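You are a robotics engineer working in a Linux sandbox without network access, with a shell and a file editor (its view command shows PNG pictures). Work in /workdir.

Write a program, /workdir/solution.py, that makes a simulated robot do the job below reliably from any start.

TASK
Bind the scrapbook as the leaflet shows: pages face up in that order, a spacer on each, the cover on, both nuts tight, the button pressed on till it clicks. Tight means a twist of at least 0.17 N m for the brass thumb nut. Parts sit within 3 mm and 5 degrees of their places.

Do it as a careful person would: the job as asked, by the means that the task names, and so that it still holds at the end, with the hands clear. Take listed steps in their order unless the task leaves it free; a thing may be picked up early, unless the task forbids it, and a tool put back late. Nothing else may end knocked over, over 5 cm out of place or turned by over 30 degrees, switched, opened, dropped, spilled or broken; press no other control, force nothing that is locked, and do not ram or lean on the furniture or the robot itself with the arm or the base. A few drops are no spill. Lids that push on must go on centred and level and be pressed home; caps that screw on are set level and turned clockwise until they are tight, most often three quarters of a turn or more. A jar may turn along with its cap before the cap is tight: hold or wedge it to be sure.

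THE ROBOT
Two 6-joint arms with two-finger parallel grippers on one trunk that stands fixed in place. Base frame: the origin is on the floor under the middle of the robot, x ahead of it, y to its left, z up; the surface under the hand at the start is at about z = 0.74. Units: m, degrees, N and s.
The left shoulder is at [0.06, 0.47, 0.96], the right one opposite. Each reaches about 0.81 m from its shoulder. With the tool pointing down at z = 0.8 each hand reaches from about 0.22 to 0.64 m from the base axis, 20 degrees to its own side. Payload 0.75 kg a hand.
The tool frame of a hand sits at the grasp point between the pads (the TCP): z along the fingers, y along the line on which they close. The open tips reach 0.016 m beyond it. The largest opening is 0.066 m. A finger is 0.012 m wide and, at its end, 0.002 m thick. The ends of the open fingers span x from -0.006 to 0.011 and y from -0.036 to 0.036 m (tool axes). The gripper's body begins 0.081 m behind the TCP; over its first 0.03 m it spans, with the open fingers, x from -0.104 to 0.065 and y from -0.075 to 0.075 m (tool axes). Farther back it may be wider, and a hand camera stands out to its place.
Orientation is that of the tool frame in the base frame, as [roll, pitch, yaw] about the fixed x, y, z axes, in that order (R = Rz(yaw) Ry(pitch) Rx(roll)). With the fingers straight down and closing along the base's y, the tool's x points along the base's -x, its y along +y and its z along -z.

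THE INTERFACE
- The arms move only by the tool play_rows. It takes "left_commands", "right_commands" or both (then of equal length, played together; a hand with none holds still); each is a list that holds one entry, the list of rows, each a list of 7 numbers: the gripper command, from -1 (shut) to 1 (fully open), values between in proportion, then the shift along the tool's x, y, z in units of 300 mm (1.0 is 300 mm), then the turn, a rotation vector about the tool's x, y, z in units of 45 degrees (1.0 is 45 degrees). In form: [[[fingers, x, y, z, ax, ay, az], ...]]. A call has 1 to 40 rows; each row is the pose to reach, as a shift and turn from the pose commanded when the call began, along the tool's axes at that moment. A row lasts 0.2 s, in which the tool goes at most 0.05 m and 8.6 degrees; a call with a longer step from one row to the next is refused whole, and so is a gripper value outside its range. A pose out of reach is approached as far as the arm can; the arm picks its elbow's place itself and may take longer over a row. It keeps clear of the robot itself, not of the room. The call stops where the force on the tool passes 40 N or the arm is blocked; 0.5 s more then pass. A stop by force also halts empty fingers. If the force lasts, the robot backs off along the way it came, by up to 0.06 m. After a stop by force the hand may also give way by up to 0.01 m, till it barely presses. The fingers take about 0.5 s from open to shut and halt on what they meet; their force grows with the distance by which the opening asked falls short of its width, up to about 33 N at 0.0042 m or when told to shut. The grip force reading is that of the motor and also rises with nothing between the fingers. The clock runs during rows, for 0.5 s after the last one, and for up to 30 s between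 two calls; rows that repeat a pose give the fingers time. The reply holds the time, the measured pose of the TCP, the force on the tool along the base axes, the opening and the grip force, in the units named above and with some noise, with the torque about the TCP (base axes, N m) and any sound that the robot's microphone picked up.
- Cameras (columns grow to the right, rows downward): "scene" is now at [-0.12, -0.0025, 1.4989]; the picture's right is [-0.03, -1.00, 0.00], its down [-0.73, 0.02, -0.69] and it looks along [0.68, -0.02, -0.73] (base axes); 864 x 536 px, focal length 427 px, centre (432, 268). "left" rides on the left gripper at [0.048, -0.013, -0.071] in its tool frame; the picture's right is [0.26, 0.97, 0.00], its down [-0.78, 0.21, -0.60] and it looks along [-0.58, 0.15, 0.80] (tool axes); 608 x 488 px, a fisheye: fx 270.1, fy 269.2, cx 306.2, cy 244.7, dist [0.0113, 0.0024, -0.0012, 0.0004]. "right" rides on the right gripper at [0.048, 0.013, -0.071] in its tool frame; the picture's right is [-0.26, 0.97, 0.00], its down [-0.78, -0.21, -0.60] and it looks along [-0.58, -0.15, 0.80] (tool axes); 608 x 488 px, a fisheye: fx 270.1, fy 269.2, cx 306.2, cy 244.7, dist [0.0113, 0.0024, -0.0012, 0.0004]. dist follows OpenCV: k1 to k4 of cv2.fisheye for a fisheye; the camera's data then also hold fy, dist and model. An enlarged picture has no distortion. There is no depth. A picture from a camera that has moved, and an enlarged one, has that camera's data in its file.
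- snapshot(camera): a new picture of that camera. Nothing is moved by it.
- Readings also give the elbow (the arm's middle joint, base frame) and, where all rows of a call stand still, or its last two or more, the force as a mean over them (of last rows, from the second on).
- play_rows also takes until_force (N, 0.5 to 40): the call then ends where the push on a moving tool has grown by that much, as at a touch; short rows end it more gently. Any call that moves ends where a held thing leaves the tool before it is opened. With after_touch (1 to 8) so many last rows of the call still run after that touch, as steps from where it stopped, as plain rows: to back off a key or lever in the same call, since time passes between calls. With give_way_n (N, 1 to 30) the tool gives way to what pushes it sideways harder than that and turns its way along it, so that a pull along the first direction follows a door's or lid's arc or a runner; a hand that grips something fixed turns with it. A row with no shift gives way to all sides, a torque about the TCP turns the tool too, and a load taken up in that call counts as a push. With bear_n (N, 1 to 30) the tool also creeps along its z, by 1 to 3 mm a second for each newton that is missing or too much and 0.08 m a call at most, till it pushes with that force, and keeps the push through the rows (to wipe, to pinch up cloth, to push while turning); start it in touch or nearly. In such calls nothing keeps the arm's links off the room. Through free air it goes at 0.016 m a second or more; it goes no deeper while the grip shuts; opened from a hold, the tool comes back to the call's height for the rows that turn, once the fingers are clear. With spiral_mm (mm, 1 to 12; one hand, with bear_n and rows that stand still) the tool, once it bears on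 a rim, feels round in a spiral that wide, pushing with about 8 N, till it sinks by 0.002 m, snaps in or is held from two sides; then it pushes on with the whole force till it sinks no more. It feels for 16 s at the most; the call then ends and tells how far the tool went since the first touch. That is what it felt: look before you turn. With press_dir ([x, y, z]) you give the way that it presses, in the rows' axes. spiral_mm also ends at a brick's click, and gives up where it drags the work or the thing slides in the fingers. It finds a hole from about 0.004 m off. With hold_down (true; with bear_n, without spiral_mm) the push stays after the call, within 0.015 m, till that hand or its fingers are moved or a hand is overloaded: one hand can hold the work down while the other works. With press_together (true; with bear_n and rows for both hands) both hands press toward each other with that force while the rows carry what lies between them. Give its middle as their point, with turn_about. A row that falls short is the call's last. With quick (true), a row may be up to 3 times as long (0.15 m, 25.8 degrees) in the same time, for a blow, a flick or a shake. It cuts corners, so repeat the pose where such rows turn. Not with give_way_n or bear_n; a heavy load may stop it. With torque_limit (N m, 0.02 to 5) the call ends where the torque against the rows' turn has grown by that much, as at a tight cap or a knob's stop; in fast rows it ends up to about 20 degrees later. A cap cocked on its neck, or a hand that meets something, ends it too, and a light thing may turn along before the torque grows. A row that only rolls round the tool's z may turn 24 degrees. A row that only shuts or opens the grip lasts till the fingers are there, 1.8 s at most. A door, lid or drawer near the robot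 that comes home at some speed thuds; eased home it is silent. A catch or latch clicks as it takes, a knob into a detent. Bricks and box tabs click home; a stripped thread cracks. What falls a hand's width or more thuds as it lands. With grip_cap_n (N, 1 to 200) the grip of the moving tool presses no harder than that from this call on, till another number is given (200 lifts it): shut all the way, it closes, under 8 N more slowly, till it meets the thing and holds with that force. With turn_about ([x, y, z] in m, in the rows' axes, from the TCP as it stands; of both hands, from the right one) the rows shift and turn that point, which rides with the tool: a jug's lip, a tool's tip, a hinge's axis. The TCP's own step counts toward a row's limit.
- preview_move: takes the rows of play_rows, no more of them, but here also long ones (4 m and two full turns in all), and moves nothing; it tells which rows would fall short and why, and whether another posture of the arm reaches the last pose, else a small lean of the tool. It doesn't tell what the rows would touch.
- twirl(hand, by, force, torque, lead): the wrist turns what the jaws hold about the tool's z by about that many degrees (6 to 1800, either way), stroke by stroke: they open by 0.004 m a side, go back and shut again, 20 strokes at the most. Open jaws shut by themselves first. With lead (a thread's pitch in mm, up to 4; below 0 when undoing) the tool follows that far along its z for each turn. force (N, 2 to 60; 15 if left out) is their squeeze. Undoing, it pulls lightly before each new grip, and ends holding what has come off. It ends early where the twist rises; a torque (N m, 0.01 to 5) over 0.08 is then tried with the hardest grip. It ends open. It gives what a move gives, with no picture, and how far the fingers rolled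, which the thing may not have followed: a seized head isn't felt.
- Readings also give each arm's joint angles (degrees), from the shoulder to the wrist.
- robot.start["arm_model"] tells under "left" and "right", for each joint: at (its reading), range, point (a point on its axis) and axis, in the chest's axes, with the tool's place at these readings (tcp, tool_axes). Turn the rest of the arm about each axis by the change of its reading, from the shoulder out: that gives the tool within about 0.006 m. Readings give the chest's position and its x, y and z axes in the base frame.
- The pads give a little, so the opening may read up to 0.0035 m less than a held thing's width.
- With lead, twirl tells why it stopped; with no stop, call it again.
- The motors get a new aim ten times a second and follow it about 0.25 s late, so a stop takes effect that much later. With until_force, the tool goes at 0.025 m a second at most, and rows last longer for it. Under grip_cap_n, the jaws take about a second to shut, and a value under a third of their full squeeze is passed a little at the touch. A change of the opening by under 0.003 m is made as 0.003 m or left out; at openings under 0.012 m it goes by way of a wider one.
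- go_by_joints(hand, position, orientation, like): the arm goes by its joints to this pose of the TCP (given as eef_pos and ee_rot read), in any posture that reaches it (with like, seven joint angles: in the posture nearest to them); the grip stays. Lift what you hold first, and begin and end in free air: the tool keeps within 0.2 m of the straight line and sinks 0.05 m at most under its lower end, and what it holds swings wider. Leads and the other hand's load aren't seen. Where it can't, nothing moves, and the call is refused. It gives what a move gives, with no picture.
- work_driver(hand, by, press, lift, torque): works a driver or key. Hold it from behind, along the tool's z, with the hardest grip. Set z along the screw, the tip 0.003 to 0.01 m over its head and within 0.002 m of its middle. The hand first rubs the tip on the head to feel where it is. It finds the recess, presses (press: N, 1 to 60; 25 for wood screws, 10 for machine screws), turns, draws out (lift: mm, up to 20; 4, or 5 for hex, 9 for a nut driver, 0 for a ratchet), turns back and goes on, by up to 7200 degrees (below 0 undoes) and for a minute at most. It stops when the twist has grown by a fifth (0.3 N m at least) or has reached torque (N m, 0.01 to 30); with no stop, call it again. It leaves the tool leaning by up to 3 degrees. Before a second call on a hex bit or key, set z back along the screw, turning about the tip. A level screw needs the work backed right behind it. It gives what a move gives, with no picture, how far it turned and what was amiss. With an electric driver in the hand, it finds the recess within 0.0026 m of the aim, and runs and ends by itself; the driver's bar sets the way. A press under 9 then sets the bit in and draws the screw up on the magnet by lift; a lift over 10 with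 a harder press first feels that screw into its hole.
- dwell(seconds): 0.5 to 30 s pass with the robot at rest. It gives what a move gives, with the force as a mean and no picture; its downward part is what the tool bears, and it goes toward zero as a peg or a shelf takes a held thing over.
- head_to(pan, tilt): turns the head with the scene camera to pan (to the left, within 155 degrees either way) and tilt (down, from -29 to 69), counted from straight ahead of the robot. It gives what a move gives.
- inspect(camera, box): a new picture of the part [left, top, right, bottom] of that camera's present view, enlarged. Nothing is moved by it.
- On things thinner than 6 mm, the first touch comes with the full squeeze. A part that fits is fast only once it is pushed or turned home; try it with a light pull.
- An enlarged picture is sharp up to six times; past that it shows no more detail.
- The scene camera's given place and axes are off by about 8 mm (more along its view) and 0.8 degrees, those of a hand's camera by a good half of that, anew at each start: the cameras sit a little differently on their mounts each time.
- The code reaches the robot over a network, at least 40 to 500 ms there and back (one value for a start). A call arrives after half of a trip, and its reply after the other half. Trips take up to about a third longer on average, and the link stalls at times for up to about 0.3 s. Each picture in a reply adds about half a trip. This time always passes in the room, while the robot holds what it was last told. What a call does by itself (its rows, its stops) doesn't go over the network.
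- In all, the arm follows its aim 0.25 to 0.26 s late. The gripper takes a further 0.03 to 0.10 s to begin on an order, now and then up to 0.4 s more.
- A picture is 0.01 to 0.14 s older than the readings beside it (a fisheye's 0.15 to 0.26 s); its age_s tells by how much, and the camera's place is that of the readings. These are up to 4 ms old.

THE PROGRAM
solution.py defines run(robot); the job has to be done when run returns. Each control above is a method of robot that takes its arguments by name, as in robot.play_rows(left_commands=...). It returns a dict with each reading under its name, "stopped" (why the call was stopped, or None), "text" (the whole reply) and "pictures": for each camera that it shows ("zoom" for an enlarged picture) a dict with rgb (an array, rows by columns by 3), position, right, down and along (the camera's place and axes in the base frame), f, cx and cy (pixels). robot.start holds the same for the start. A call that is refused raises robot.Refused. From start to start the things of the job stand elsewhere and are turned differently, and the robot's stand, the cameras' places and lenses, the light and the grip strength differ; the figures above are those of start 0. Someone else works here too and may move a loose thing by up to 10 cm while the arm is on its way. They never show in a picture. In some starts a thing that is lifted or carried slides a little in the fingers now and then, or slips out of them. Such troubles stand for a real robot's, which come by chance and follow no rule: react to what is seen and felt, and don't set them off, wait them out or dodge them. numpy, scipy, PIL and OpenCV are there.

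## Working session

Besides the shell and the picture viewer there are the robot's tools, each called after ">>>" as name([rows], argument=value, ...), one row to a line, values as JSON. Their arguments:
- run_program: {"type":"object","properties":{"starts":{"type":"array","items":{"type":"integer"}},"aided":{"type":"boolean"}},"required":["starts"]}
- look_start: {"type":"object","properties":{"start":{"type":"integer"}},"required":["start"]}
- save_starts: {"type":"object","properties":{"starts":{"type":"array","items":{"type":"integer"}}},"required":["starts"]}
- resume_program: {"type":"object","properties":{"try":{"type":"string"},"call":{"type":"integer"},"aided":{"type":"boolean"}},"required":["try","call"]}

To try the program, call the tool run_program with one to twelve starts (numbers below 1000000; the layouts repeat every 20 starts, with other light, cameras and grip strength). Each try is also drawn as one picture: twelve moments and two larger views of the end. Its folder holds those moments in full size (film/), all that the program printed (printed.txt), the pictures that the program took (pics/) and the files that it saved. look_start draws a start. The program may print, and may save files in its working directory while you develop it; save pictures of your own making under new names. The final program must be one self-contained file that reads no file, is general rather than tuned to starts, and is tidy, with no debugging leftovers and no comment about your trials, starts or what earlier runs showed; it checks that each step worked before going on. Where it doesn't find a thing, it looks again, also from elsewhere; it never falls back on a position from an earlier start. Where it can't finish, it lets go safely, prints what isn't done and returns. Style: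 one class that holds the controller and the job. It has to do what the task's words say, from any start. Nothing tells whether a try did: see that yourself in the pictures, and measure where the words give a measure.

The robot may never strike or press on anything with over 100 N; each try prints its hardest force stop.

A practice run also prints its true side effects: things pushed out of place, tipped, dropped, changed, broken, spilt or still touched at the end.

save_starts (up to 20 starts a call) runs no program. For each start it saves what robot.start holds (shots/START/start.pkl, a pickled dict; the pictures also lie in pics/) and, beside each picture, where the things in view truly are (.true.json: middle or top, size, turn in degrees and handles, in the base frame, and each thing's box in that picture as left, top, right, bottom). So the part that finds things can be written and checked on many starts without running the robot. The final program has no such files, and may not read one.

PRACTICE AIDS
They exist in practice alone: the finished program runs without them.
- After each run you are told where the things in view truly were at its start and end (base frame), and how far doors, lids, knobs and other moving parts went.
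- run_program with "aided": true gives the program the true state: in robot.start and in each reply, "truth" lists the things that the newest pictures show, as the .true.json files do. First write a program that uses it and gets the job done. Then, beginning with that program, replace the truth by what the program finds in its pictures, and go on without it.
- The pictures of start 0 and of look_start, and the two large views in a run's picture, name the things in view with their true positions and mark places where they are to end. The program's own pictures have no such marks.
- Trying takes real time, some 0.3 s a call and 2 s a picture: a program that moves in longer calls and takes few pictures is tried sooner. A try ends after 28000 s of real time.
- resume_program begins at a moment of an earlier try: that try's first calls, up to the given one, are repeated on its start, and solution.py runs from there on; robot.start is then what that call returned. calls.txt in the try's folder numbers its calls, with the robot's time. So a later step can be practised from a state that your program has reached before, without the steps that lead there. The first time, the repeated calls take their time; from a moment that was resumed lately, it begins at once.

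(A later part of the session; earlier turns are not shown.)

```bash
cd /workdir; ls; ls dev runs
```

```text
dev
lay.py
m.py
pics
runs
shots
solution.py
start0
dev:
a1.py
a2.py
a3.py
a4.py
a5.py
a6.py
a7.py
base.py
big.pkl
e1.py
e2.py
geo.pkl
kin.py
mont.py
vis.py

runs:
002_start1
003_start0
004_start0
005_start0
005_start20
006_start0
006_start20
```

```bash
cd /workdir; cat dev/base.py; cat dev/kin.py; cat dev/vis.py
```

```text
import numpy as np, cv2, pickle, time
from scipy.spatial.transform import Rotation as Rot
np.set_printoptions(precision=4,suppress=True,linewidth=200)
DOWN=np.diag([-1.,1,-1])
def rv(v): return Rot.from_rotvec(v).as_matrix()
def Rz(d): return rv([0,0,np.radians(d)])
def Ry(d): return rv([0,np.radians(d),0])
def Rx(d): return rv([np.radians(d),0,0])
def lean(az,t,roll=0): return Rz(az)@Ry(-t)@DOWN@Rz(roll)
def eul(e): return Rot.from_euler('xyz',e,degrees=True).as_matrix()
_F=open('out.txt','w')
_p=print
def print(*a): _p(*a,file=_F,flush=True)
class B:
    def __init__(s,robot):
        s.r=robot; s.last=robot.start; s.log=[]
        s.cmd={h:s.pose(h) for h in('left','right')}; s.g={'left':1,'right':1}
    def pose(s,h): return np.array(s.last[h+'_eef_pos']),eul(s.last[h+'_ee_rot'])
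    def rows(s,h,way,g):
        p0,R0=s.cmd[h]
        return [[float(g if np.isscalar(g) else g[i]),*map(float,R0.T@(p-p0)/.3),*map(float,Rot.from_matrix(R0.T@R).as_rotvec()/np.radians(45))] for i,(p,R) in enumerate(way)]
    def line(s,h,p,R,v=.03,w=6):
        p0,R0=s.cmd[h]; d=Rot.from_matrix(R0.T@R).as_rotvec()
        n=int(max(1,np.ceil(np.linalg.norm(p-p0)/v),np.ceil(np.degrees(np.linalg.norm(d))/w)))
        return [(p0+(p-p0)*k/n,R0@rv(d*k/n)) for k in range(1,n+1)]
    def play(s,h,way,g=None,**k):
        g=s.g[h] if g is None else g
        for i in range(0,len(way),40):
            w=way[i:i+40]
            s.last=s.r.play_rows(**{h+'_commands':[s.rows(h,w,g)]},**k)
            s.cmd[h]=w[-1]; s.g[h]=g if np.isscalar(g) else g[-1]
            s.log.append(dict(h=h,cmd=s.cmd[h],g=s.g[h],rep={a:b for a,b in s.last.items() if a!='pictures'}))
            if s.last['stopped']:
                print('STOP',s.last['stopped']); s.cmd[h]=s.pose(h); break
        return s.last
    def move(s,h,p=None,R=None,g=None,v=.03,hold=0,**k):
        p=s.cmd[h][0] if p is None else np.array(p,float); R=s.cmd[h][1] if R is None else R
        w=s.line(h,p,R,v); return s.play(h,w+[w[-1]]*hold,g,**k)
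    def err(s,h):
        p,R=s.pose(h); pc,Rc=s.cmd[h]
        return (p-pc)*1000,np.degrees(Rot.from_matrix(R@Rc.T).as_rotvec())
    def show(s,h,tag=''):
        e=s.err(h); print(tag,h,'p',s.pose(h)[0],'err',e[0].round(1),e[1].round(1),'F',s.last[h+'_wrist_force'],'M',s.last[h+'_moment'],'gap',s.last[h+'_finger_gap'],s.last[h+'_grip_force'],'q',s.last[h+'_joint angles'])
    def snap(s,c,box=None,tag=''):
        r=s.r.snapshot(camera=c) if box is None else s.r.inspect(camera=c,box=[int(b) for b in box])
        pic=list(r['pictures'].values())[0]
        s.log.append(dict(pic=pic,cam=c,tag=tag,truth=r.get('truth'),rep={a:b for a,b in s.last.items() if a!='pictures'}))
        return pic
    def save(s): pickle.dump(s.log,open('log.pkl','wb'))
import numpy as np
from scipy.spatial.transform import Rotation as Rot
np.set_printoptions(precision=4,suppress=True,linewidth=200)
def rv(v): return Rot.from_rotvec(v).as_matrix()
def eul(e): return Rot.from_euler('xyz',e,degrees=True).as_matrix()
J6=[0,1,3,4,5,6]
class Kin:
    def __init__(s,m,chest=(0,0,.96)):
        s.q0=np.radians(np.array(m['at'])[J6]); s.pt=np.array(m['point'])[J6]+chest
        a=np.array(m['axis'])[J6]; s.ax=a/np.linalg.norm(a,axis=1)[:,None]
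        s.tcp=np.array(m['tcp'])+chest; u,_,v=np.linalg.svd(np.array(m['tool_axes']).T); s.R=u@v
    def fk(s,q):
        R=np.eye(3);t=np.zeros(3);A=[];P=[]
        for a,p,d in zip(s.ax,s.pt,q-s.q0):
            A.append(R@a);P.append(R@p+t)
            r=rv(a*d); t=R@(p-r@p)+t; R=R@r
        p=R@s.tcp+t;A=np.array(A)
        return p,R@s.R,np.vstack([np.cross(A,p-np.array(P)).T,A.T])
    def ik(s,p,R,q):
        q=np.array(q)
        for i in range(30):
            pp,RR,J=s.fk(q); e=np.r_[p-pp,Rot.from_matrix(R@RR.T).as_rotvec()]
            if np.abs(e).max()<1e-7:break
            d=np.linalg.solve(J.T@J+1e-6*np.eye(6),J.T@e); q+=d*min(1,.3/np.abs(d).max())
        return q
import numpy as np, cv2
from kin import *
def T4(R=np.eye(3),t=(0,0,0)):
    T=np.eye(4);T[:3,:3]=R;T[:3,3]=t;return T
def ap(T,P): return np.asarray(P)@T[:3,:3].T+T[:3,3]
def inv(T): return T4(T[:3,:3].T,-T[:3,:3].T@T[:3,3])
def Rz(d): return rv([0,0,np.radians(d)])
def ortho(R):
    u,_,v=np.linalg.svd(R);return u@v
class View:
    def __init__(s,pic):
        s.pic=pic; s.rgb=pic['rgb']; s.img=s.rgb.astype(np.float32)
        s.T=T4(ortho(np.array([pic['right'],pic['down'],pic['along']]).T),pic['position'])
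        s.f=np.array([pic['f'],pic.get('fy',pic['f'])]); s.c=np.array([pic['cx'],pic['cy']])+OFF; s.k=pic.get('dist')
    def pc(s,X):
        if s.k is None: return X[...,:2]/X[...,2:]*s.f+s.c
        r=np.hypot(X[...,0],X[...,1])+1e-12; t=np.arctan2(r,X[...,2]); t2=t*t; k=s.k
        return X[...,:2]*(t*(1+t2*(k[0]+t2*(k[1]+t2*(k[2]+t2*k[3]))))/r)[...,None]*s.f+s.c
    def px(s,P): return s.pc(ap(inv(s.T),P))
    def ray(s,uv):
        m=(np.asarray(uv,float)-s.c)/s.f
        if s.k is None: d=np.concatenate([m,np.ones(m.shape[:-1]+(1,))],-1)
        else:
            r=np.linalg.norm(m,axis=-1,keepdims=True)+1e-12;t=r.copy();k=s.k
            for i in range(6): t2=t*t; t=r/(1+t2*(k[0]+t2*(k[1]+t2*(k[2]+t2*k[3]))))
            d=np.concatenate([m/r*np.sin(t),np.cos(t)],-1)
        return d@s.T[:3,:3].T
    def hit(s,uv,z):
        d=s.ray(uv);o=s.T[:3,3];return o+d*((z-o[2])/d[...,2])[...,None]
    def at(s,uv,img=None):
        uv=uv.astype(np.float32);return cv2.remap(s.img if img is None else img,uv[...,0],uv[...,1],cv2.INTER_LINEAR)
    def plan(s,T,x0,x1,y0,y1,res,z=0):
        X,Y=np.meshgrid(np.arange(x0,x1,res),np.arange(y1,y0,-res))
        return s.at(s.px(ap(T,np.stack([X,Y,X*0+z],-1))))
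OFF=-.5
def poly(V,step=.003,trim=.002):
    P=[];D=[]
    V=np.array(V,float)
    for a,b in zip(V,np.roll(V,-1,0)):
        L=np.linalg.norm(b-a);d=(b-a)/L
        for t in np.linspace(trim,L-trim,max(2,int(L/step))): P.append(a+d*t);D.append(d)
    return np.array(P),np.array(D)
def rect(w,h,z,c=(0,0),**k): return poly([(c[0]-w/2,c[1]-h/2,z),(c[0]+w/2,c[1]-h/2,z),(c[0]+w/2,c[1]+h/2,z),(c[0]-w/2,c[1]+h/2,z)],**k)
def hsv(img): 
    h=cv2.cvtColor(img/255,cv2.COLOR_RGB2HSV);return h[...,0],h[...,1],h[...,2]
HUE=dict(green=(120,35,.35),blue=(225,25,.45),red=(358,9,.6),pink=(338,16,.3),yellow=(46,7,.65))
def cmask(img,n):
    H,S,V=hsv(img);h,w,s0=HUE[n]
    return (np.abs((H-h+180)%360-180)<w)&(S>s0)&(V>.12)
def edges(v,T,P,D,rad):
    X=ap(inv(v.T)@T,P);Dc=D@(inv(v.T)@T)[:3,:3].T
    uv=v.pc(X);t=v.pc(X+1e-4*Dc)-uv;t/=np.linalg.norm(t,axis=1)[:,None];n=np.c_[-t[:,1],t[:,0]]
    S=np.arange(-rad-3,rad+3.01,.5)
    pr=sum(v.at(uv[:,None]+n[:,None]*S[:,None]+t[:,None]*k) for k in(-1,0,1))/3
    return uv,n,S,pr
def fitpages(v,pages,rads=(14,8,5,3,2)):
    """moves the camera"""
    P0,D0=rect(.14,.1,0)
    for rad in rads:
        U=[];N=[];W=[]
        for name,T in pages.items():
            uv,n,S,pr=edges(v,T,P0,D0,rad)
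            ok=(uv>8).all(1)&(uv<np.array(v.rgb.shape[1::-1])-8).all(1)&(ap(inv(v.T)@T,P0)[:,2]>.02)
            m=cmask(pr,name)
            ins=m[:,(S<-1)&(S>-rad-3)].mean(1)>.3
            if (ok&ins).sum()<15: continue
            cin=np.array([np.median(pr[i][m[i]&(S<rad/2)],0) if (m[i]&(S<rad/2)).any() else [1,1,1] for i in range(len(pr))])
            u=cin/np.linalg.norm(cin,axis=1)[:,None]
            g=np.linalg.norm(pr-(pr*u[:,None]).sum(-1)[...,None]*u[:,None],axis=-1)
            g=cv2.GaussianBlur(g.astype(np.float32),(5,1),1)
            dg=np.gradient(g,axis=1)*(np.abs(S)<=rad)*np.exp(-(S/rad)**2)*np.roll(m,4,1)*~np.roll(m,-5,1)
            j=dg.argmax(1).clip(1,len(S)-2);i=np.arange(len(j));d=np.gradient(g,axis=1)
            a,b,c=d[i,j-1],d[i,j],d[i,j+1];s=S[j]+.5*np.clip(.5*(a-c)/np.minimum(a-2*b+c,-1e-6),-1,1)
            ok&=ins&(dg.max(1)>1.5)&(pr[i,(j+6).clip(0,len(S)-1)].max(1)>45)
            U.append((uv+n*s[:,None])[ok]);N.append(n[ok]);W.append(ap(T,P0)[ok])
        if not U: return None
        U,N,W=map(np.vstack,(U,N,W))
        for it in range(6):
            X=ap(inv(v.T),W);r=((v.pc(X)-U)*N).sum(1)
            G=np.stack([((v.pc(X+1e-6*e)-v.pc(X))*N).sum(1)/1e-6 for e in np.eye(3)],1)
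            J=np.c_[G,np.cross(X,G)];sc=max(.4,rad/4);w=1/(1+(r/sc)**2)
            H=J.T@(J*w[:,None])+np.diag([1e3]*3+[30]*3)
            d=-np.linalg.solve(H,J.T@(r*w)); v.T=v.T@inv(T4(rv(d[3:]),d[:3]))
    return len(r),np.median(np.abs(r)),U,np.sqrt(np.diag(np.linalg.inv(H)))*.5
def pagesat(bx,by):
    return {n:T4(Rz(-90),(bx+x,by+y,.761)) for n,(x,y) in dict(green=(.075,.35),red=(.075,.18),blue=(-.075,.35),pink=(-.075,.18),yellow=(.075,-.18)).items()}
def coarse(v,pages,rng=.04):
    res=.002;I=T4()
    x0,x1,y0,y1=.2,.75,-.55,.55
    pl=v.plan(I,x0,x1,y0,y1,res,.761);X,Y=np.meshgrid(np.arange(x0,x1,res),np.arange(y1,y0,-res));k=int(rng/res);sc=0
    wt=1/(np.hypot(X-v.T[0,3],Y-v.T[1,3])**2+.1**2)
    seen=pl.max(-1)>45
    for n,T in pages.items():
        m=cmask(pl,n);tm=((np.abs(X-T[0,3])<.05)&(np.abs(Y-T[1,3])<.07)).astype(np.float32)
        sc=sc+cv2.matchTemplate(np.pad((m*wt-.4*wt*(~m&seen)).astype(np.float32),k),tm,cv2.TM_CCORR)
    i,j=np.unravel_index(sc.argmax(),sc.shape);v.T[:2,3]-=[(j-k)*res,-(i-k)*res]
def draw(v,items,sc=1):
    im=cv2.resize(v.rgb[...,::-1].copy(),None,fx=sc,fy=sc,interpolation=cv2.INTER_CUBIC)
    for uv,col in items:
        for p in uv:
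            if np.isfinite(p).all() and np.abs(p).max()<5000: cv2.circle(im,tuple(int(x) for x in np.round(((p+.5)*sc-.5)*8)),8,col,-1,cv2.LINE_AA,3)
    return im
```

View /workdir/start0/pics/000_scene.png

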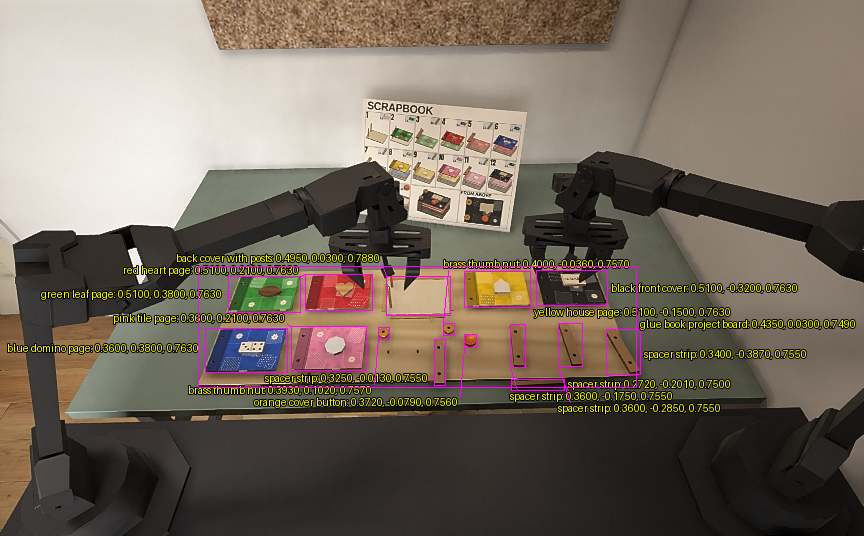

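```bash
cd /workdir; cat lay.py; python3 lay.py | head -150; ls runs/006_start0 runs/006_start0/pics | head -40
```

```text
import json,pickle,numpy as np
for s in range(20):
    th={}
    L=[]
    for c in ['scene','left','right']:
        for t in json.load(open(f'shots/{s}/pics/000_{c}.true.json'))['things']:
            k=(t['name'],tuple(t['centre']))
            if k not in th: th[k]=t
    b=[t for t in th.values() if 'board' in t['name']][0]
    d=pickle.load(open(f'shots/{s}/start.pkl','rb'))
    print('== start',s,'board',b['centre'],b['yaw'],b['foot_top_z'],d['head pan, tilt'],d['chest position'],d['chest axes'][0])
    for k,t in sorted(th.items()):
        if t is b: continue
        print('   %-24s %7.3f %7.3f %7.3f yaw %6.1f tilt %s'%(t['name'],*(np.array(t['centre'])-[b['centre'][0],b['centre'][1],0]),t['yaw'],t['tilt']), t['size'], {k:v for k,v in t.items() if k not in('name','centre','size','yaw','tilt','foot_top_z','box')} or '')
== start 0 board [0.435, 0.03, 0.749] -90.0 [0.74, 0.759] [-1.6, 46.8] [0.0002, -0.0001, 0.9601] [1.0, 0.0004, 0.0]
   back cover with posts      0.060   0.000   0.788 yaw  -90.0 tilt 0 [0.14, 0.1, 0.074] 
   black front cover          0.075  -0.350   0.763 yaw  -90.0 tilt 0 [0.14, 0.1, 0.011] 
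   blue domino page          -0.075   0.350   0.763 yaw  -90.0 tilt 0 [0.14, 0.1, 0.011] 
   brass thumb nut           -0.042   0.072   0.757 yaw   35.0 tilt 0 [0.024, 0.024, 0.013] 
   brass thumb nut           -0.035  -0.066   0.757 yaw   88.0 tilt 0 [0.024, 0.024, 0.013] 
   green leaf page            0.075   0.350   0.763 yaw  -90.0 tilt 0 [0.14, 0.1, 0.011] 
   orange cover button       -0.063  -0.109   0.756 yaw  -96.0 tilt 0 [0.026, 0.026, 0.01] 
   pink tile page            -0.075   0.180   0.763 yaw  -90.0 tilt 0 [0.14, 0.1, 0.011] 
   red heart page             0.075   0.180   0.763 yaw  -90.0 tilt 0 [0.14, 0.1, 0.011] 
   spacer strip              -0.163  -0.231   0.750 yaw    2.0 tilt 90 [0.02, 0.1, 0.008] 
   spacer strip              -0.110  -0.043   0.755 yaw  -91.0 tilt 0 [0.02, 0.1, 0.008] 
   spacer strip              -0.095  -0.417   0.755 yaw  101.0 tilt 0 [0.02, 0.1, 0.008] 
   spacer strip              -0.075  -0.315   0.755 yaw  -87.0 tilt 0 [0.02, 0.1, 0.008] 
   spacer strip              -0.075  -0.205   0.755 yaw  -93.0 tilt 0 [0.02, 0.1, 0.008] 
   yellow house page          0.075  -0.180   0.763 yaw  -90.0 tilt 0 [0.14, 0.1, 0.011] 
== start 1 board [0.485, -0.02, 0.749] -90.0 [0.74, 0.759] [10.7, 58.5] [0.0, 0.0, 0.96] [1.0, 0.0, 0.0]
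   back cover with posts      0.060   0.000   0.788 yaw  -90.0 tilt 0 [0.14, 0.1, 0.074] 
   black front cover          0.075  -0.350   0.763 yaw  -90.0 tilt 0 [0.14, 0.1, 0.011] 
   blue domino page          -0.075   0.350   0.763 yaw  -90.0 tilt 0 [0.14, 0.1, 0.011] 
   brass thumb nut           -0.091   0.033   0.757 yaw  -23.0 tilt 0 [0.024, 0.024, 0.013] 
   brass thumb nut           -0.033   0.023   0.757 yaw  107.0 tilt 0 [0.024, 0.024, 0.013] 
   green leaf page            0.075   0.350   0.763 yaw  -90.0 tilt 0 [0.14, 0.1, 0.011] 
   orange cover button       -0.031  -0.101   0.756 yaw  175.0 tilt 0 [0.026, 0.026, 0.01] 
   pink tile page            -0.075   0.180   0.763 yaw  -90.0 tilt 0 [0.14, 0.1, 0.011] 
   red heart page             0.075   0.180   0.763 yaw  -90.0 tilt 0 [0.14, 0.1, 0.011] 
   spacer strip              -0.141  -0.054   0.755 yaw   72.0 tilt 0 [0.02, 0.1, 0.008] 
   spacer strip              -0.100  -0.428   0.755 yaw   30.0 tilt 0 [0.02, 0.1, 0.008] 
   spacer strip              -0.075  -0.315   0.755 yaw  -87.0 tilt 0 [0.02, 0.1, 0.008] 
   spacer strip              -0.075  -0.260   0.755 yaw  -90.0 tilt 0 [0.02, 0.1, 0.008] 
   spacer strip              -0.075  -0.205   0.755 yaw  -93.0 tilt 0 [0.02, 0.1, 0.008] 
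   yellow house page          0.075  -0.180   0.763 yaw  -90.0 tilt 0 [0.14, 0.1, 0.011] 
== start 2 board [0.485, -0.02, 0.749] -90.0 [0.74, 0.759] [-0.5, 51.9] [-0.0, 0.0001, 0.9598] [1.0, 0.0004, 0.0]
   back cover with posts      0.060   0.000   0.788 yaw  -90.0 tilt 0 [0.14, 0.1, 0.074] 
   black front cover          0.075  -0.350   0.763 yaw  -90.0 tilt 0 [0.14, 0.1, 0.011] 
   blue domino page          -0.075   0.350   0.763 yaw  -90.0 tilt 0 [0.14, 0.1, 0.011] 
   brass thumb nut           -0.058   0.053   0.757 yaw -175.0 tilt 0 [0.024, 0.024, 0.013] 
   brass thumb nut           -0.038  -0.040   0.757 yaw  177.0 tilt 0 [0.024, 0.024, 0.013] 
   green leaf page            0.075   0.350   0.763 yaw  -90.0 tilt 0 [0.14, 0.1, 0.011] 
   orange cover button       -0.022   0.003   0.756 yaw  -80.0 tilt 0 [0.026, 0.026, 0.01] 
   pink tile page            -0.075   0.180   0.763 yaw  -90.0 tilt 0 [0.14, 0.1, 0.011] 
   red heart page             0.075   0.180   0.763 yaw  -90.0 tilt 0 [0.14, 0.1, 0.011] 
   spacer strip              -0.112  -0.249   0.755 yaw   97.0 tilt 0 [0.02, 0.1, 0.008] 
   spacer strip              -0.102  -0.057   0.755 yaw  168.0 tilt 0 [0.02, 0.1, 0.008] 
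   spacer strip              -0.075  -0.315   0.755 yaw  -87.0 tilt 0 [0.02, 0.1, 0.008] 
   spacer strip              -0.075  -0.205   0.755 yaw  -93.0 tilt 0 [0.02, 0.1, 0.008] 
   spacer strip              -0.048  -0.397   0.755 yaw   36.0 tilt 0 [0.02, 0.1, 0.008] 
   yellow house page          0.075  -0.180   0.763 yaw  -90.0 tilt 0 [0.14, 0.1, 0.011] 
== start 3 board [0.485, 0.03, 0.749] -90.0 [0.74, 0.759] [-6.6, 45.5] [-0.0001, -0.0, 0.9599] [1.0, 0.0004, 0.0]
   back cover with posts      0.060   0.000   0.788 yaw  -90.0 tilt 0 [0.14, 0.1, 0.074] 
   black front cover          0.075  -0.350   0.763 yaw  -90.0 tilt 0 [0.14, 0.1, 0.011] 
   blue domino page          -0.075   0.350   0.763 yaw  -90.0 tilt 0 [0.14, 0.1, 0.011] 
   brass thumb nut           -0.090  -0.100   0.757 yaw -102.0 tilt 0 [0.024, 0.024, 0.013] 
   brass thumb nut           -0.030  -0.052   0.757 yaw -143.0 tilt 0 [0.024, 0.024, 0.013] 
   green leaf page            0.075   0.350   0.763 yaw  -90.0 tilt 0 [0.14, 0.1, 0.011] 
   orange cover button       -0.094   0.072   0.756 yaw   16.0 tilt 0 [0.026, 0.026, 0.01] 
   pink tile page            -0.075   0.180   0.763 yaw  -90.0 tilt 0 [0.14, 0.1, 0.011] 
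   red heart page             0.075   0.180   0.763 yaw  -90.0 tilt 0 [0.14, 0.1, 0.011] 
   spacer strip              -0.133  -0.405   0.755 yaw  -28.0 tilt 0 [0.02, 0.1, 0.008] 
   spacer strip              -0.075  -0.260   0.755 yaw  -90.0 tilt 0 [0.02, 0.1, 0.008] 
   spacer strip              -0.075  -0.205   0.755 yaw  -93.0 tilt 0 [0.02, 0.1, 0.008] 
   spacer strip              -0.075  -0.150   0.755 yaw  -88.0 tilt 0 [0.02, 0.1, 0.008] 
   spacer strip              -0.052  -0.428   0.755 yaw   15.0 tilt 0 [0.02, 0.1, 0.008] 
   yellow house page          0.075  -0.180   0.763 yaw  -90.0 tilt 0 [0.14, 0.1, 0.011] 
== start 4 board [0.485, -0.02, 0.749] -90.0 [0.74, 0.759] [-11.9, 58.6] [0.0002, 0.0, 0.96] [1.0, 0.0, 0.0]
   back cover with posts      0.060   0.000   0.788 yaw  -90.0 tilt 0 [0.14, 0.1, 0.074] 
   black front cover          0.075  -0.350   0.763 yaw  -90.0 tilt 0 [0.14, 0.1, 0.011] 
   blue domino page          -0.075   0.350   0.763 yaw  -90.0 tilt 0 [0.14, 0.1, 0.011] 
   brass thumb nut           -0.055  -0.053   0.757 yaw    0.0 tilt 0 [0.024, 0.024, 0.013] 
   brass thumb nut           -0.032   0.080   0.757 yaw  176.0 tilt 0 [0.024, 0.024, 0.013] 
   green leaf page            0.075   0.350   0.763 yaw  -90.0 tilt 0 [0.14, 0.1, 0.011] 
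   orange cover button       -0.029   0.001   0.756 yaw    9.0 tilt 0 [0.026, 0.026, 0.01] 
   pink tile page            -0.075   0.180   0.763 yaw  -90.0 tilt 0 [0.14, 0.1, 0.011] 
   red heart page             0.075   0.180   0.763 yaw  -90.0 tilt 0 [0.14, 0.1, 0.011] 
   spacer strip              -0.121   0.070   0.755 yaw  -81.0 tilt 0 [0.02, 0.1, 0.008] 
   spacer strip              -0.107  -0.116   0.755 yaw -122.0 tilt 0 [0.02, 0.1, 0.008] 
   spacer strip              -0.075  -0.315   0.755 yaw  -87.0 tilt 0 [0.02, 0.1, 0.008] 
   spacer strip              -0.057  -0.418   0.755 yaw  -42.0 tilt 0 [0.02, 0.1, 0.008] 
   spacer strip              -0.044  -0.257   0.755 yaw -113.0 tilt 0 [0.02, 0.1, 0.008] 
   yellow house page          0.075  -0.180   0.763 yaw  -90.0 tilt 0 [0.14, 0.1, 0.011] 
== start 5 board [0.435, 0.03, 0.749] -90.0 [0.74, 0.759] [6.2, 56.1] [0.0, 0.0, 0.96] [1.0, 0.0, 0.0]
   back cover with posts      0.060   0.000   0.788 yaw  -90.0 tilt 0 [0.14, 0.1, 0.074] 
   black front cover          0.075  -0.350   0.763 yaw  -90.0 tilt 0 [0.14, 0.1, 0.011] 
   blue domino page          -0.075   0.350   0.763 yaw  -90.0 tilt 0 [0.14, 0.1, 0.011] 
   brass thumb nut           -0.088   0.028   0.757 yaw   11.0 tilt 0 [0.024, 0.024, 0.013] 
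   brass thumb nut           -0.046  -0.006   0.757 yaw   95.0 tilt 0 [0.024, 0.024, 0.013] 
   green leaf page            0.075   0.350   0.763 yaw  -90.0 tilt 0 [0.14, 0.1, 0.011] 
   orange cover button       -0.038   0.058   0.756 yaw  -83.0 tilt 0 [0.026, 0.026, 0.01] 
   pink tile page            -0.075   0.180   0.763 yaw  -90.0 tilt 0 [0.14, 0.1, 0.011] 
   red heart page             0.075   0.180   0.763 yaw  -90.0 tilt 0 [0.14, 0.1, 0.011] 
   spacer strip              -0.175  -0.098   0.744 yaw   -2.0 tilt 180 [0.02, 0.1, 0.008] 
   spacer strip              -0.160   0.078   0.749 yaw    0.0 tilt 36 [0.02, 0.1, 0.008] 
   spacer strip              -0.095  -0.420   0.755 yaw  107.0 tilt 0 [0.02, 0.1, 0.008] 
   spacer strip              -0.095  -0.310   0.755 yaw  -94.0 tilt 0 [0.02, 0.1, 0.008] 
   spacer strip              -0.080  -0.111   0.755 yaw   30.0 tilt 0 [0.02, 0.1, 0.008] 
   yellow house page          0.075  -0.180   0.763 yaw  -90.0 tilt 0 [0.14, 0.1, 0.011] 
== start 6 board [0.435, 0.03, 0.749] -90.0 [0.74, 0.759] [-10.6, 63.6] [-0.0, -0.0, 0.96] [1.0, 0.0, 0.0]
   back cover with posts      0.060   0.000   0.788 yaw  -90.0 tilt 0 [0.14, 0.1, 0.074] 
   black front cover          0.075  -0.350   0.763 yaw  -90.0 tilt 0 [0.14, 0.1, 0.011] 
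   blue domino page          -0.075   0.350   0.763 yaw  -90.0 tilt 0 [0.14, 0.1, 0.011] 
   brass thumb nut           -0.080  -0.017   0.757 yaw    8.0 tilt 0 [0.024, 0.024, 0.013] 
   brass thumb nut           -0.073   0.039   0.757 yaw   94.0 tilt 0 [0.024, 0.024, 0.013] 
   green leaf page            0.075   0.350   0.763 yaw  -90.0 tilt 0 [0.14, 0.1, 0.011] 
   orange cover button       -0.085  -0.060   0.756 yaw  -90.0 tilt 0 [0.026, 0.026, 0.01] 
   pink tile page            -0.075   0.180   0.763 yaw  -90.0 tilt 0 [0.14, 0.1, 0.011] 
   red heart page             0.075   0.180   0.763 yaw  -90.0 tilt 0 [0.14, 0.1, 0.011] 
   spacer strip              -0.145  -0.164   0.755 yaw  170.0 tilt 0 [0.02, 0.1, 0.008] 
   spacer strip              -0.075  -0.370   0.755 yaw  -92.0 tilt 0 [0.02, 0.1, 0.008] 
   spacer strip              -0.075  -0.315   0.755 yaw  -87.0 tilt 0 [0.02, 0.1, 0.008] 
   spacer strip              -0.075  -0.260   0.755 yaw  -90.0 tilt 0 [0.02, 0.1, 0.008] 
   spacer strip              -0.046  -0.111   0.755 yaw  -93.0 tilt 0 [0.02, 0.1, 0.008] 
   yellow house page          0.075  -0.180   0.763 yaw  -90.0 tilt 0 [0.14, 0.1, 0.011] 
== start 7 board [0.485, -0.02, 0.749] -90.0 [0.74, 0.759] [-1.8, 60.2] [0.0001, 0.0, 0.9599] [1.0, 0.0004, 0.0]
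   back cover with posts      0.060   0.000   0.788 yaw  -90.0 tilt 0 [0.14, 0.1, 0.074] 
   black front cover          0.075  -0.350   0.763 yaw  -90.0 tilt 0 [0.14, 0.1, 0.011] 
   blue domino page          -0.075   0.350   0.763 yaw  -90.0 tilt 0 [0.14, 0.1, 0.011] 
   brass thumb nut           -0.041   0.074   0.757 yaw -117.0 tilt 0 [0.024, 0.024, 0.013] 
   brass thumb nut           -0.037  -0.021   0.757 yaw  -90.0 tilt 0 [0.024, 0.024, 0.013] 
   green leaf page            0.075   0.350   0.763 yaw  -90.0 tilt 0 [0.14, 0.1, 0.011] 
   orange cover button       -0.084   0.061   0.757 yaw  146.0 tilt 0 [0.026, 0.026, 0.01] 
   pink tile page            -0.075   0.180   0.763 yaw  -90.0 tilt 0 [0.14, 0.1, 0.011] 
   red heart page             0.075   0.180   0.763 yaw  -90.0 tilt 0 [0.14, 0.1, 0.011] 
   spacer strip              -0.137  -0.185   0.755 yaw -179.0 tilt 0 [0.02, 0.1, 0.008] 
   spacer strip              -0.092  -0.427   0.755 yaw   42.0 tilt 0 [0.02, 0.1, 0.008] 
   spacer strip              -0.075  -0.315   0.755 yaw  -87.0 tilt 0 [0.02, 0.1, 0.008] 
   spacer strip              -0.075  -0.260   0.755 yaw  -90.0 tilt 0 [0.02, 0.1, 0.008] 
   spacer strip              -0.021  -0.124   0.755 yaw -171.0 tilt 0 [0.02, 0.1, 0.008] 
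   yellow house page          0.075  -0.180   0.763 yaw  -90.0 tilt 0 [0.14, 0.1, 0.011] 
== start 8 board [0.435, 0.03, 0.749] -90.0 [0.74, 0.759] [-3.0, 63.7] [0.0001, -0.0002, 0.9598] [1.0, 0.0004, 0.0]
   back cover with posts      0.060   0.000   0.788 yaw  -90.0 tilt 0 [0.14, 0.1, 0.074] 
   black front cover          0.075  -0.350   0.763 yaw  -90.0 tilt 0 [0.14, 0.1, 0.011] 
   blue domino page          -0.075   0.350   0.763 yaw  -90.0 tilt 0 [0.14, 0.1, 0.011] 
   brass thumb nut           -0.033  -0.016   0.757 yaw   45.0 tilt 0 [0.024, 0.024, 0.013] 
   brass thumb nut           -0.018  -0.062   0.757 yaw -167.0 tilt 0 [0.024, 0.024, 0.013] 
   green leaf page            0.075   0.350   0.763 yaw  -90.0 tilt 0 [0.14, 0.1, 0.011] 
   orange cover button       -0.095  -0.036   0.756 yaw -147.0 tilt 0 [0.026, 0.026, 0.01] 
   pink tile page            -0.075   0.180   0.763 yaw  -90.0 tilt 0 [0.14, 0.1, 0.011] 
   red heart page             0.075   0.180   0.763 yaw  -90.0 tilt 0 [0.14, 0.1, 0.011] 
   spacer strip              -0.075  -0.260   0.755 yaw  -90.0 tilt 0 [0.02, 0.1, 0.008] 
   spacer strip              -0.075  -0.205   0.755 yaw  -93.0 tilt 0 [0.02, 0.1, 0.008] 
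   spacer strip              -0.075  -0.150   0.755 yaw  -88.0 tilt 0 [0.02, 0.1, 0.008] 
   spacer strip              -0.056  -0.425   0.755 yaw   98.0 tilt 0 [0.02, 0.1, 0.008] 
   spacer strip              -0.045  -0.323   0.755 yaw  125.0 tilt 0 [0.02, 0.1, 0.008] 
   yellow house page          0.075  -0.180   0.763 yaw  -90.0 tilt 0 [0.14, 0.1, 0.011] 
== start 9 board [0.485, -0.07, 0.749] -90.0 [0.74, 0.759] [-7.8, 61.4] [0.0001, 0.0001, 0.9599] [1.0, 0.0, 0.0]
   back cover with posts      0.060   0.000   0.788 yaw  -90.0 tilt 0 [0.14, 0.1, 0.074] 
   black front cover          0.075  -0.350   0.763 yaw  -90.0 tilt 0 [0.14, 0.1, 0.011] 
   blue domino page          -0.075   0.350   0.763 yaw  -90.0 tilt 0 [0.14, 0.1, 0.011] 
   brass thumb nut           -0.051  -0.061   0.757 yaw -128.0 tilt 0 [0.024, 0.024, 0.013] 
   brass thumb nut           -0.021   0.080   0.757 yaw   -4.0 tilt 0 [0.024, 0.024, 0.013] 
runs/006_start0:
calls.txt
film
film.png
log.pkl
log.pkl.loc
out.txt
pics
printed.txt
solution.py

runs/006_start0/pics:
000_left.json
000_left.png
000_right.json
000_right.png
000_scene.json
000_scene.png
005_scene.json
005_scene.png
006_zoom.json
006_zoom.png
007_zoom.json
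007_zoom.png
008_zoom.json
008_zoom.png
009_zoom.json
009_zoom.png
010_zoom.json
010_zoom.png
011_zoom.json
011_zoom.png
012_zoom.json
012_zoom.png
013_zoom.json
013_zoom.png
016_left.json
016_left.png
017_zoom.json
017_zoom.pngTraceback (most recent call last):
  File "/workdir/lay.py", line 14, in <module>
    print('   %-24s %7.3f %7.3f %7.3f yaw %6.1f tilt %s'%(t['name'],*(np.array(t['centre'])-[b['centre'][0],b['centre'][1],0]),t['yaw'],t['tilt']), t['size'], {k:v for k,v in t.items() if k not in('name','centre','size','yaw','tilt','foot_top_z','box')} or '')
    ~~~~~^^^^^^^^^^^^^^^^^^^^^^^^^^^^^^^^^^^^^^^^^^^^^^^^^^^^^^^^^^^^^^^^^^^^^^^^^^^^^^^^^^^^^^^^^^^^^^^^^^^^^^^^^^^^^^^^^^^^^^^^^^^^^^^^^^^^^^^^^^^^^^^^^^^^^^^^^^^^^^^^^^^^^^^^^^^^^^^^^^^^^^^^^^^^^^^^^^^^^^^^^^^^^^^^^^^^^^^^^^^^^^^^^^^^^^^^^^^^^^^^^^^^^^^^^^^
BrokenPipeError: [Errno 32] Broken pipe
```

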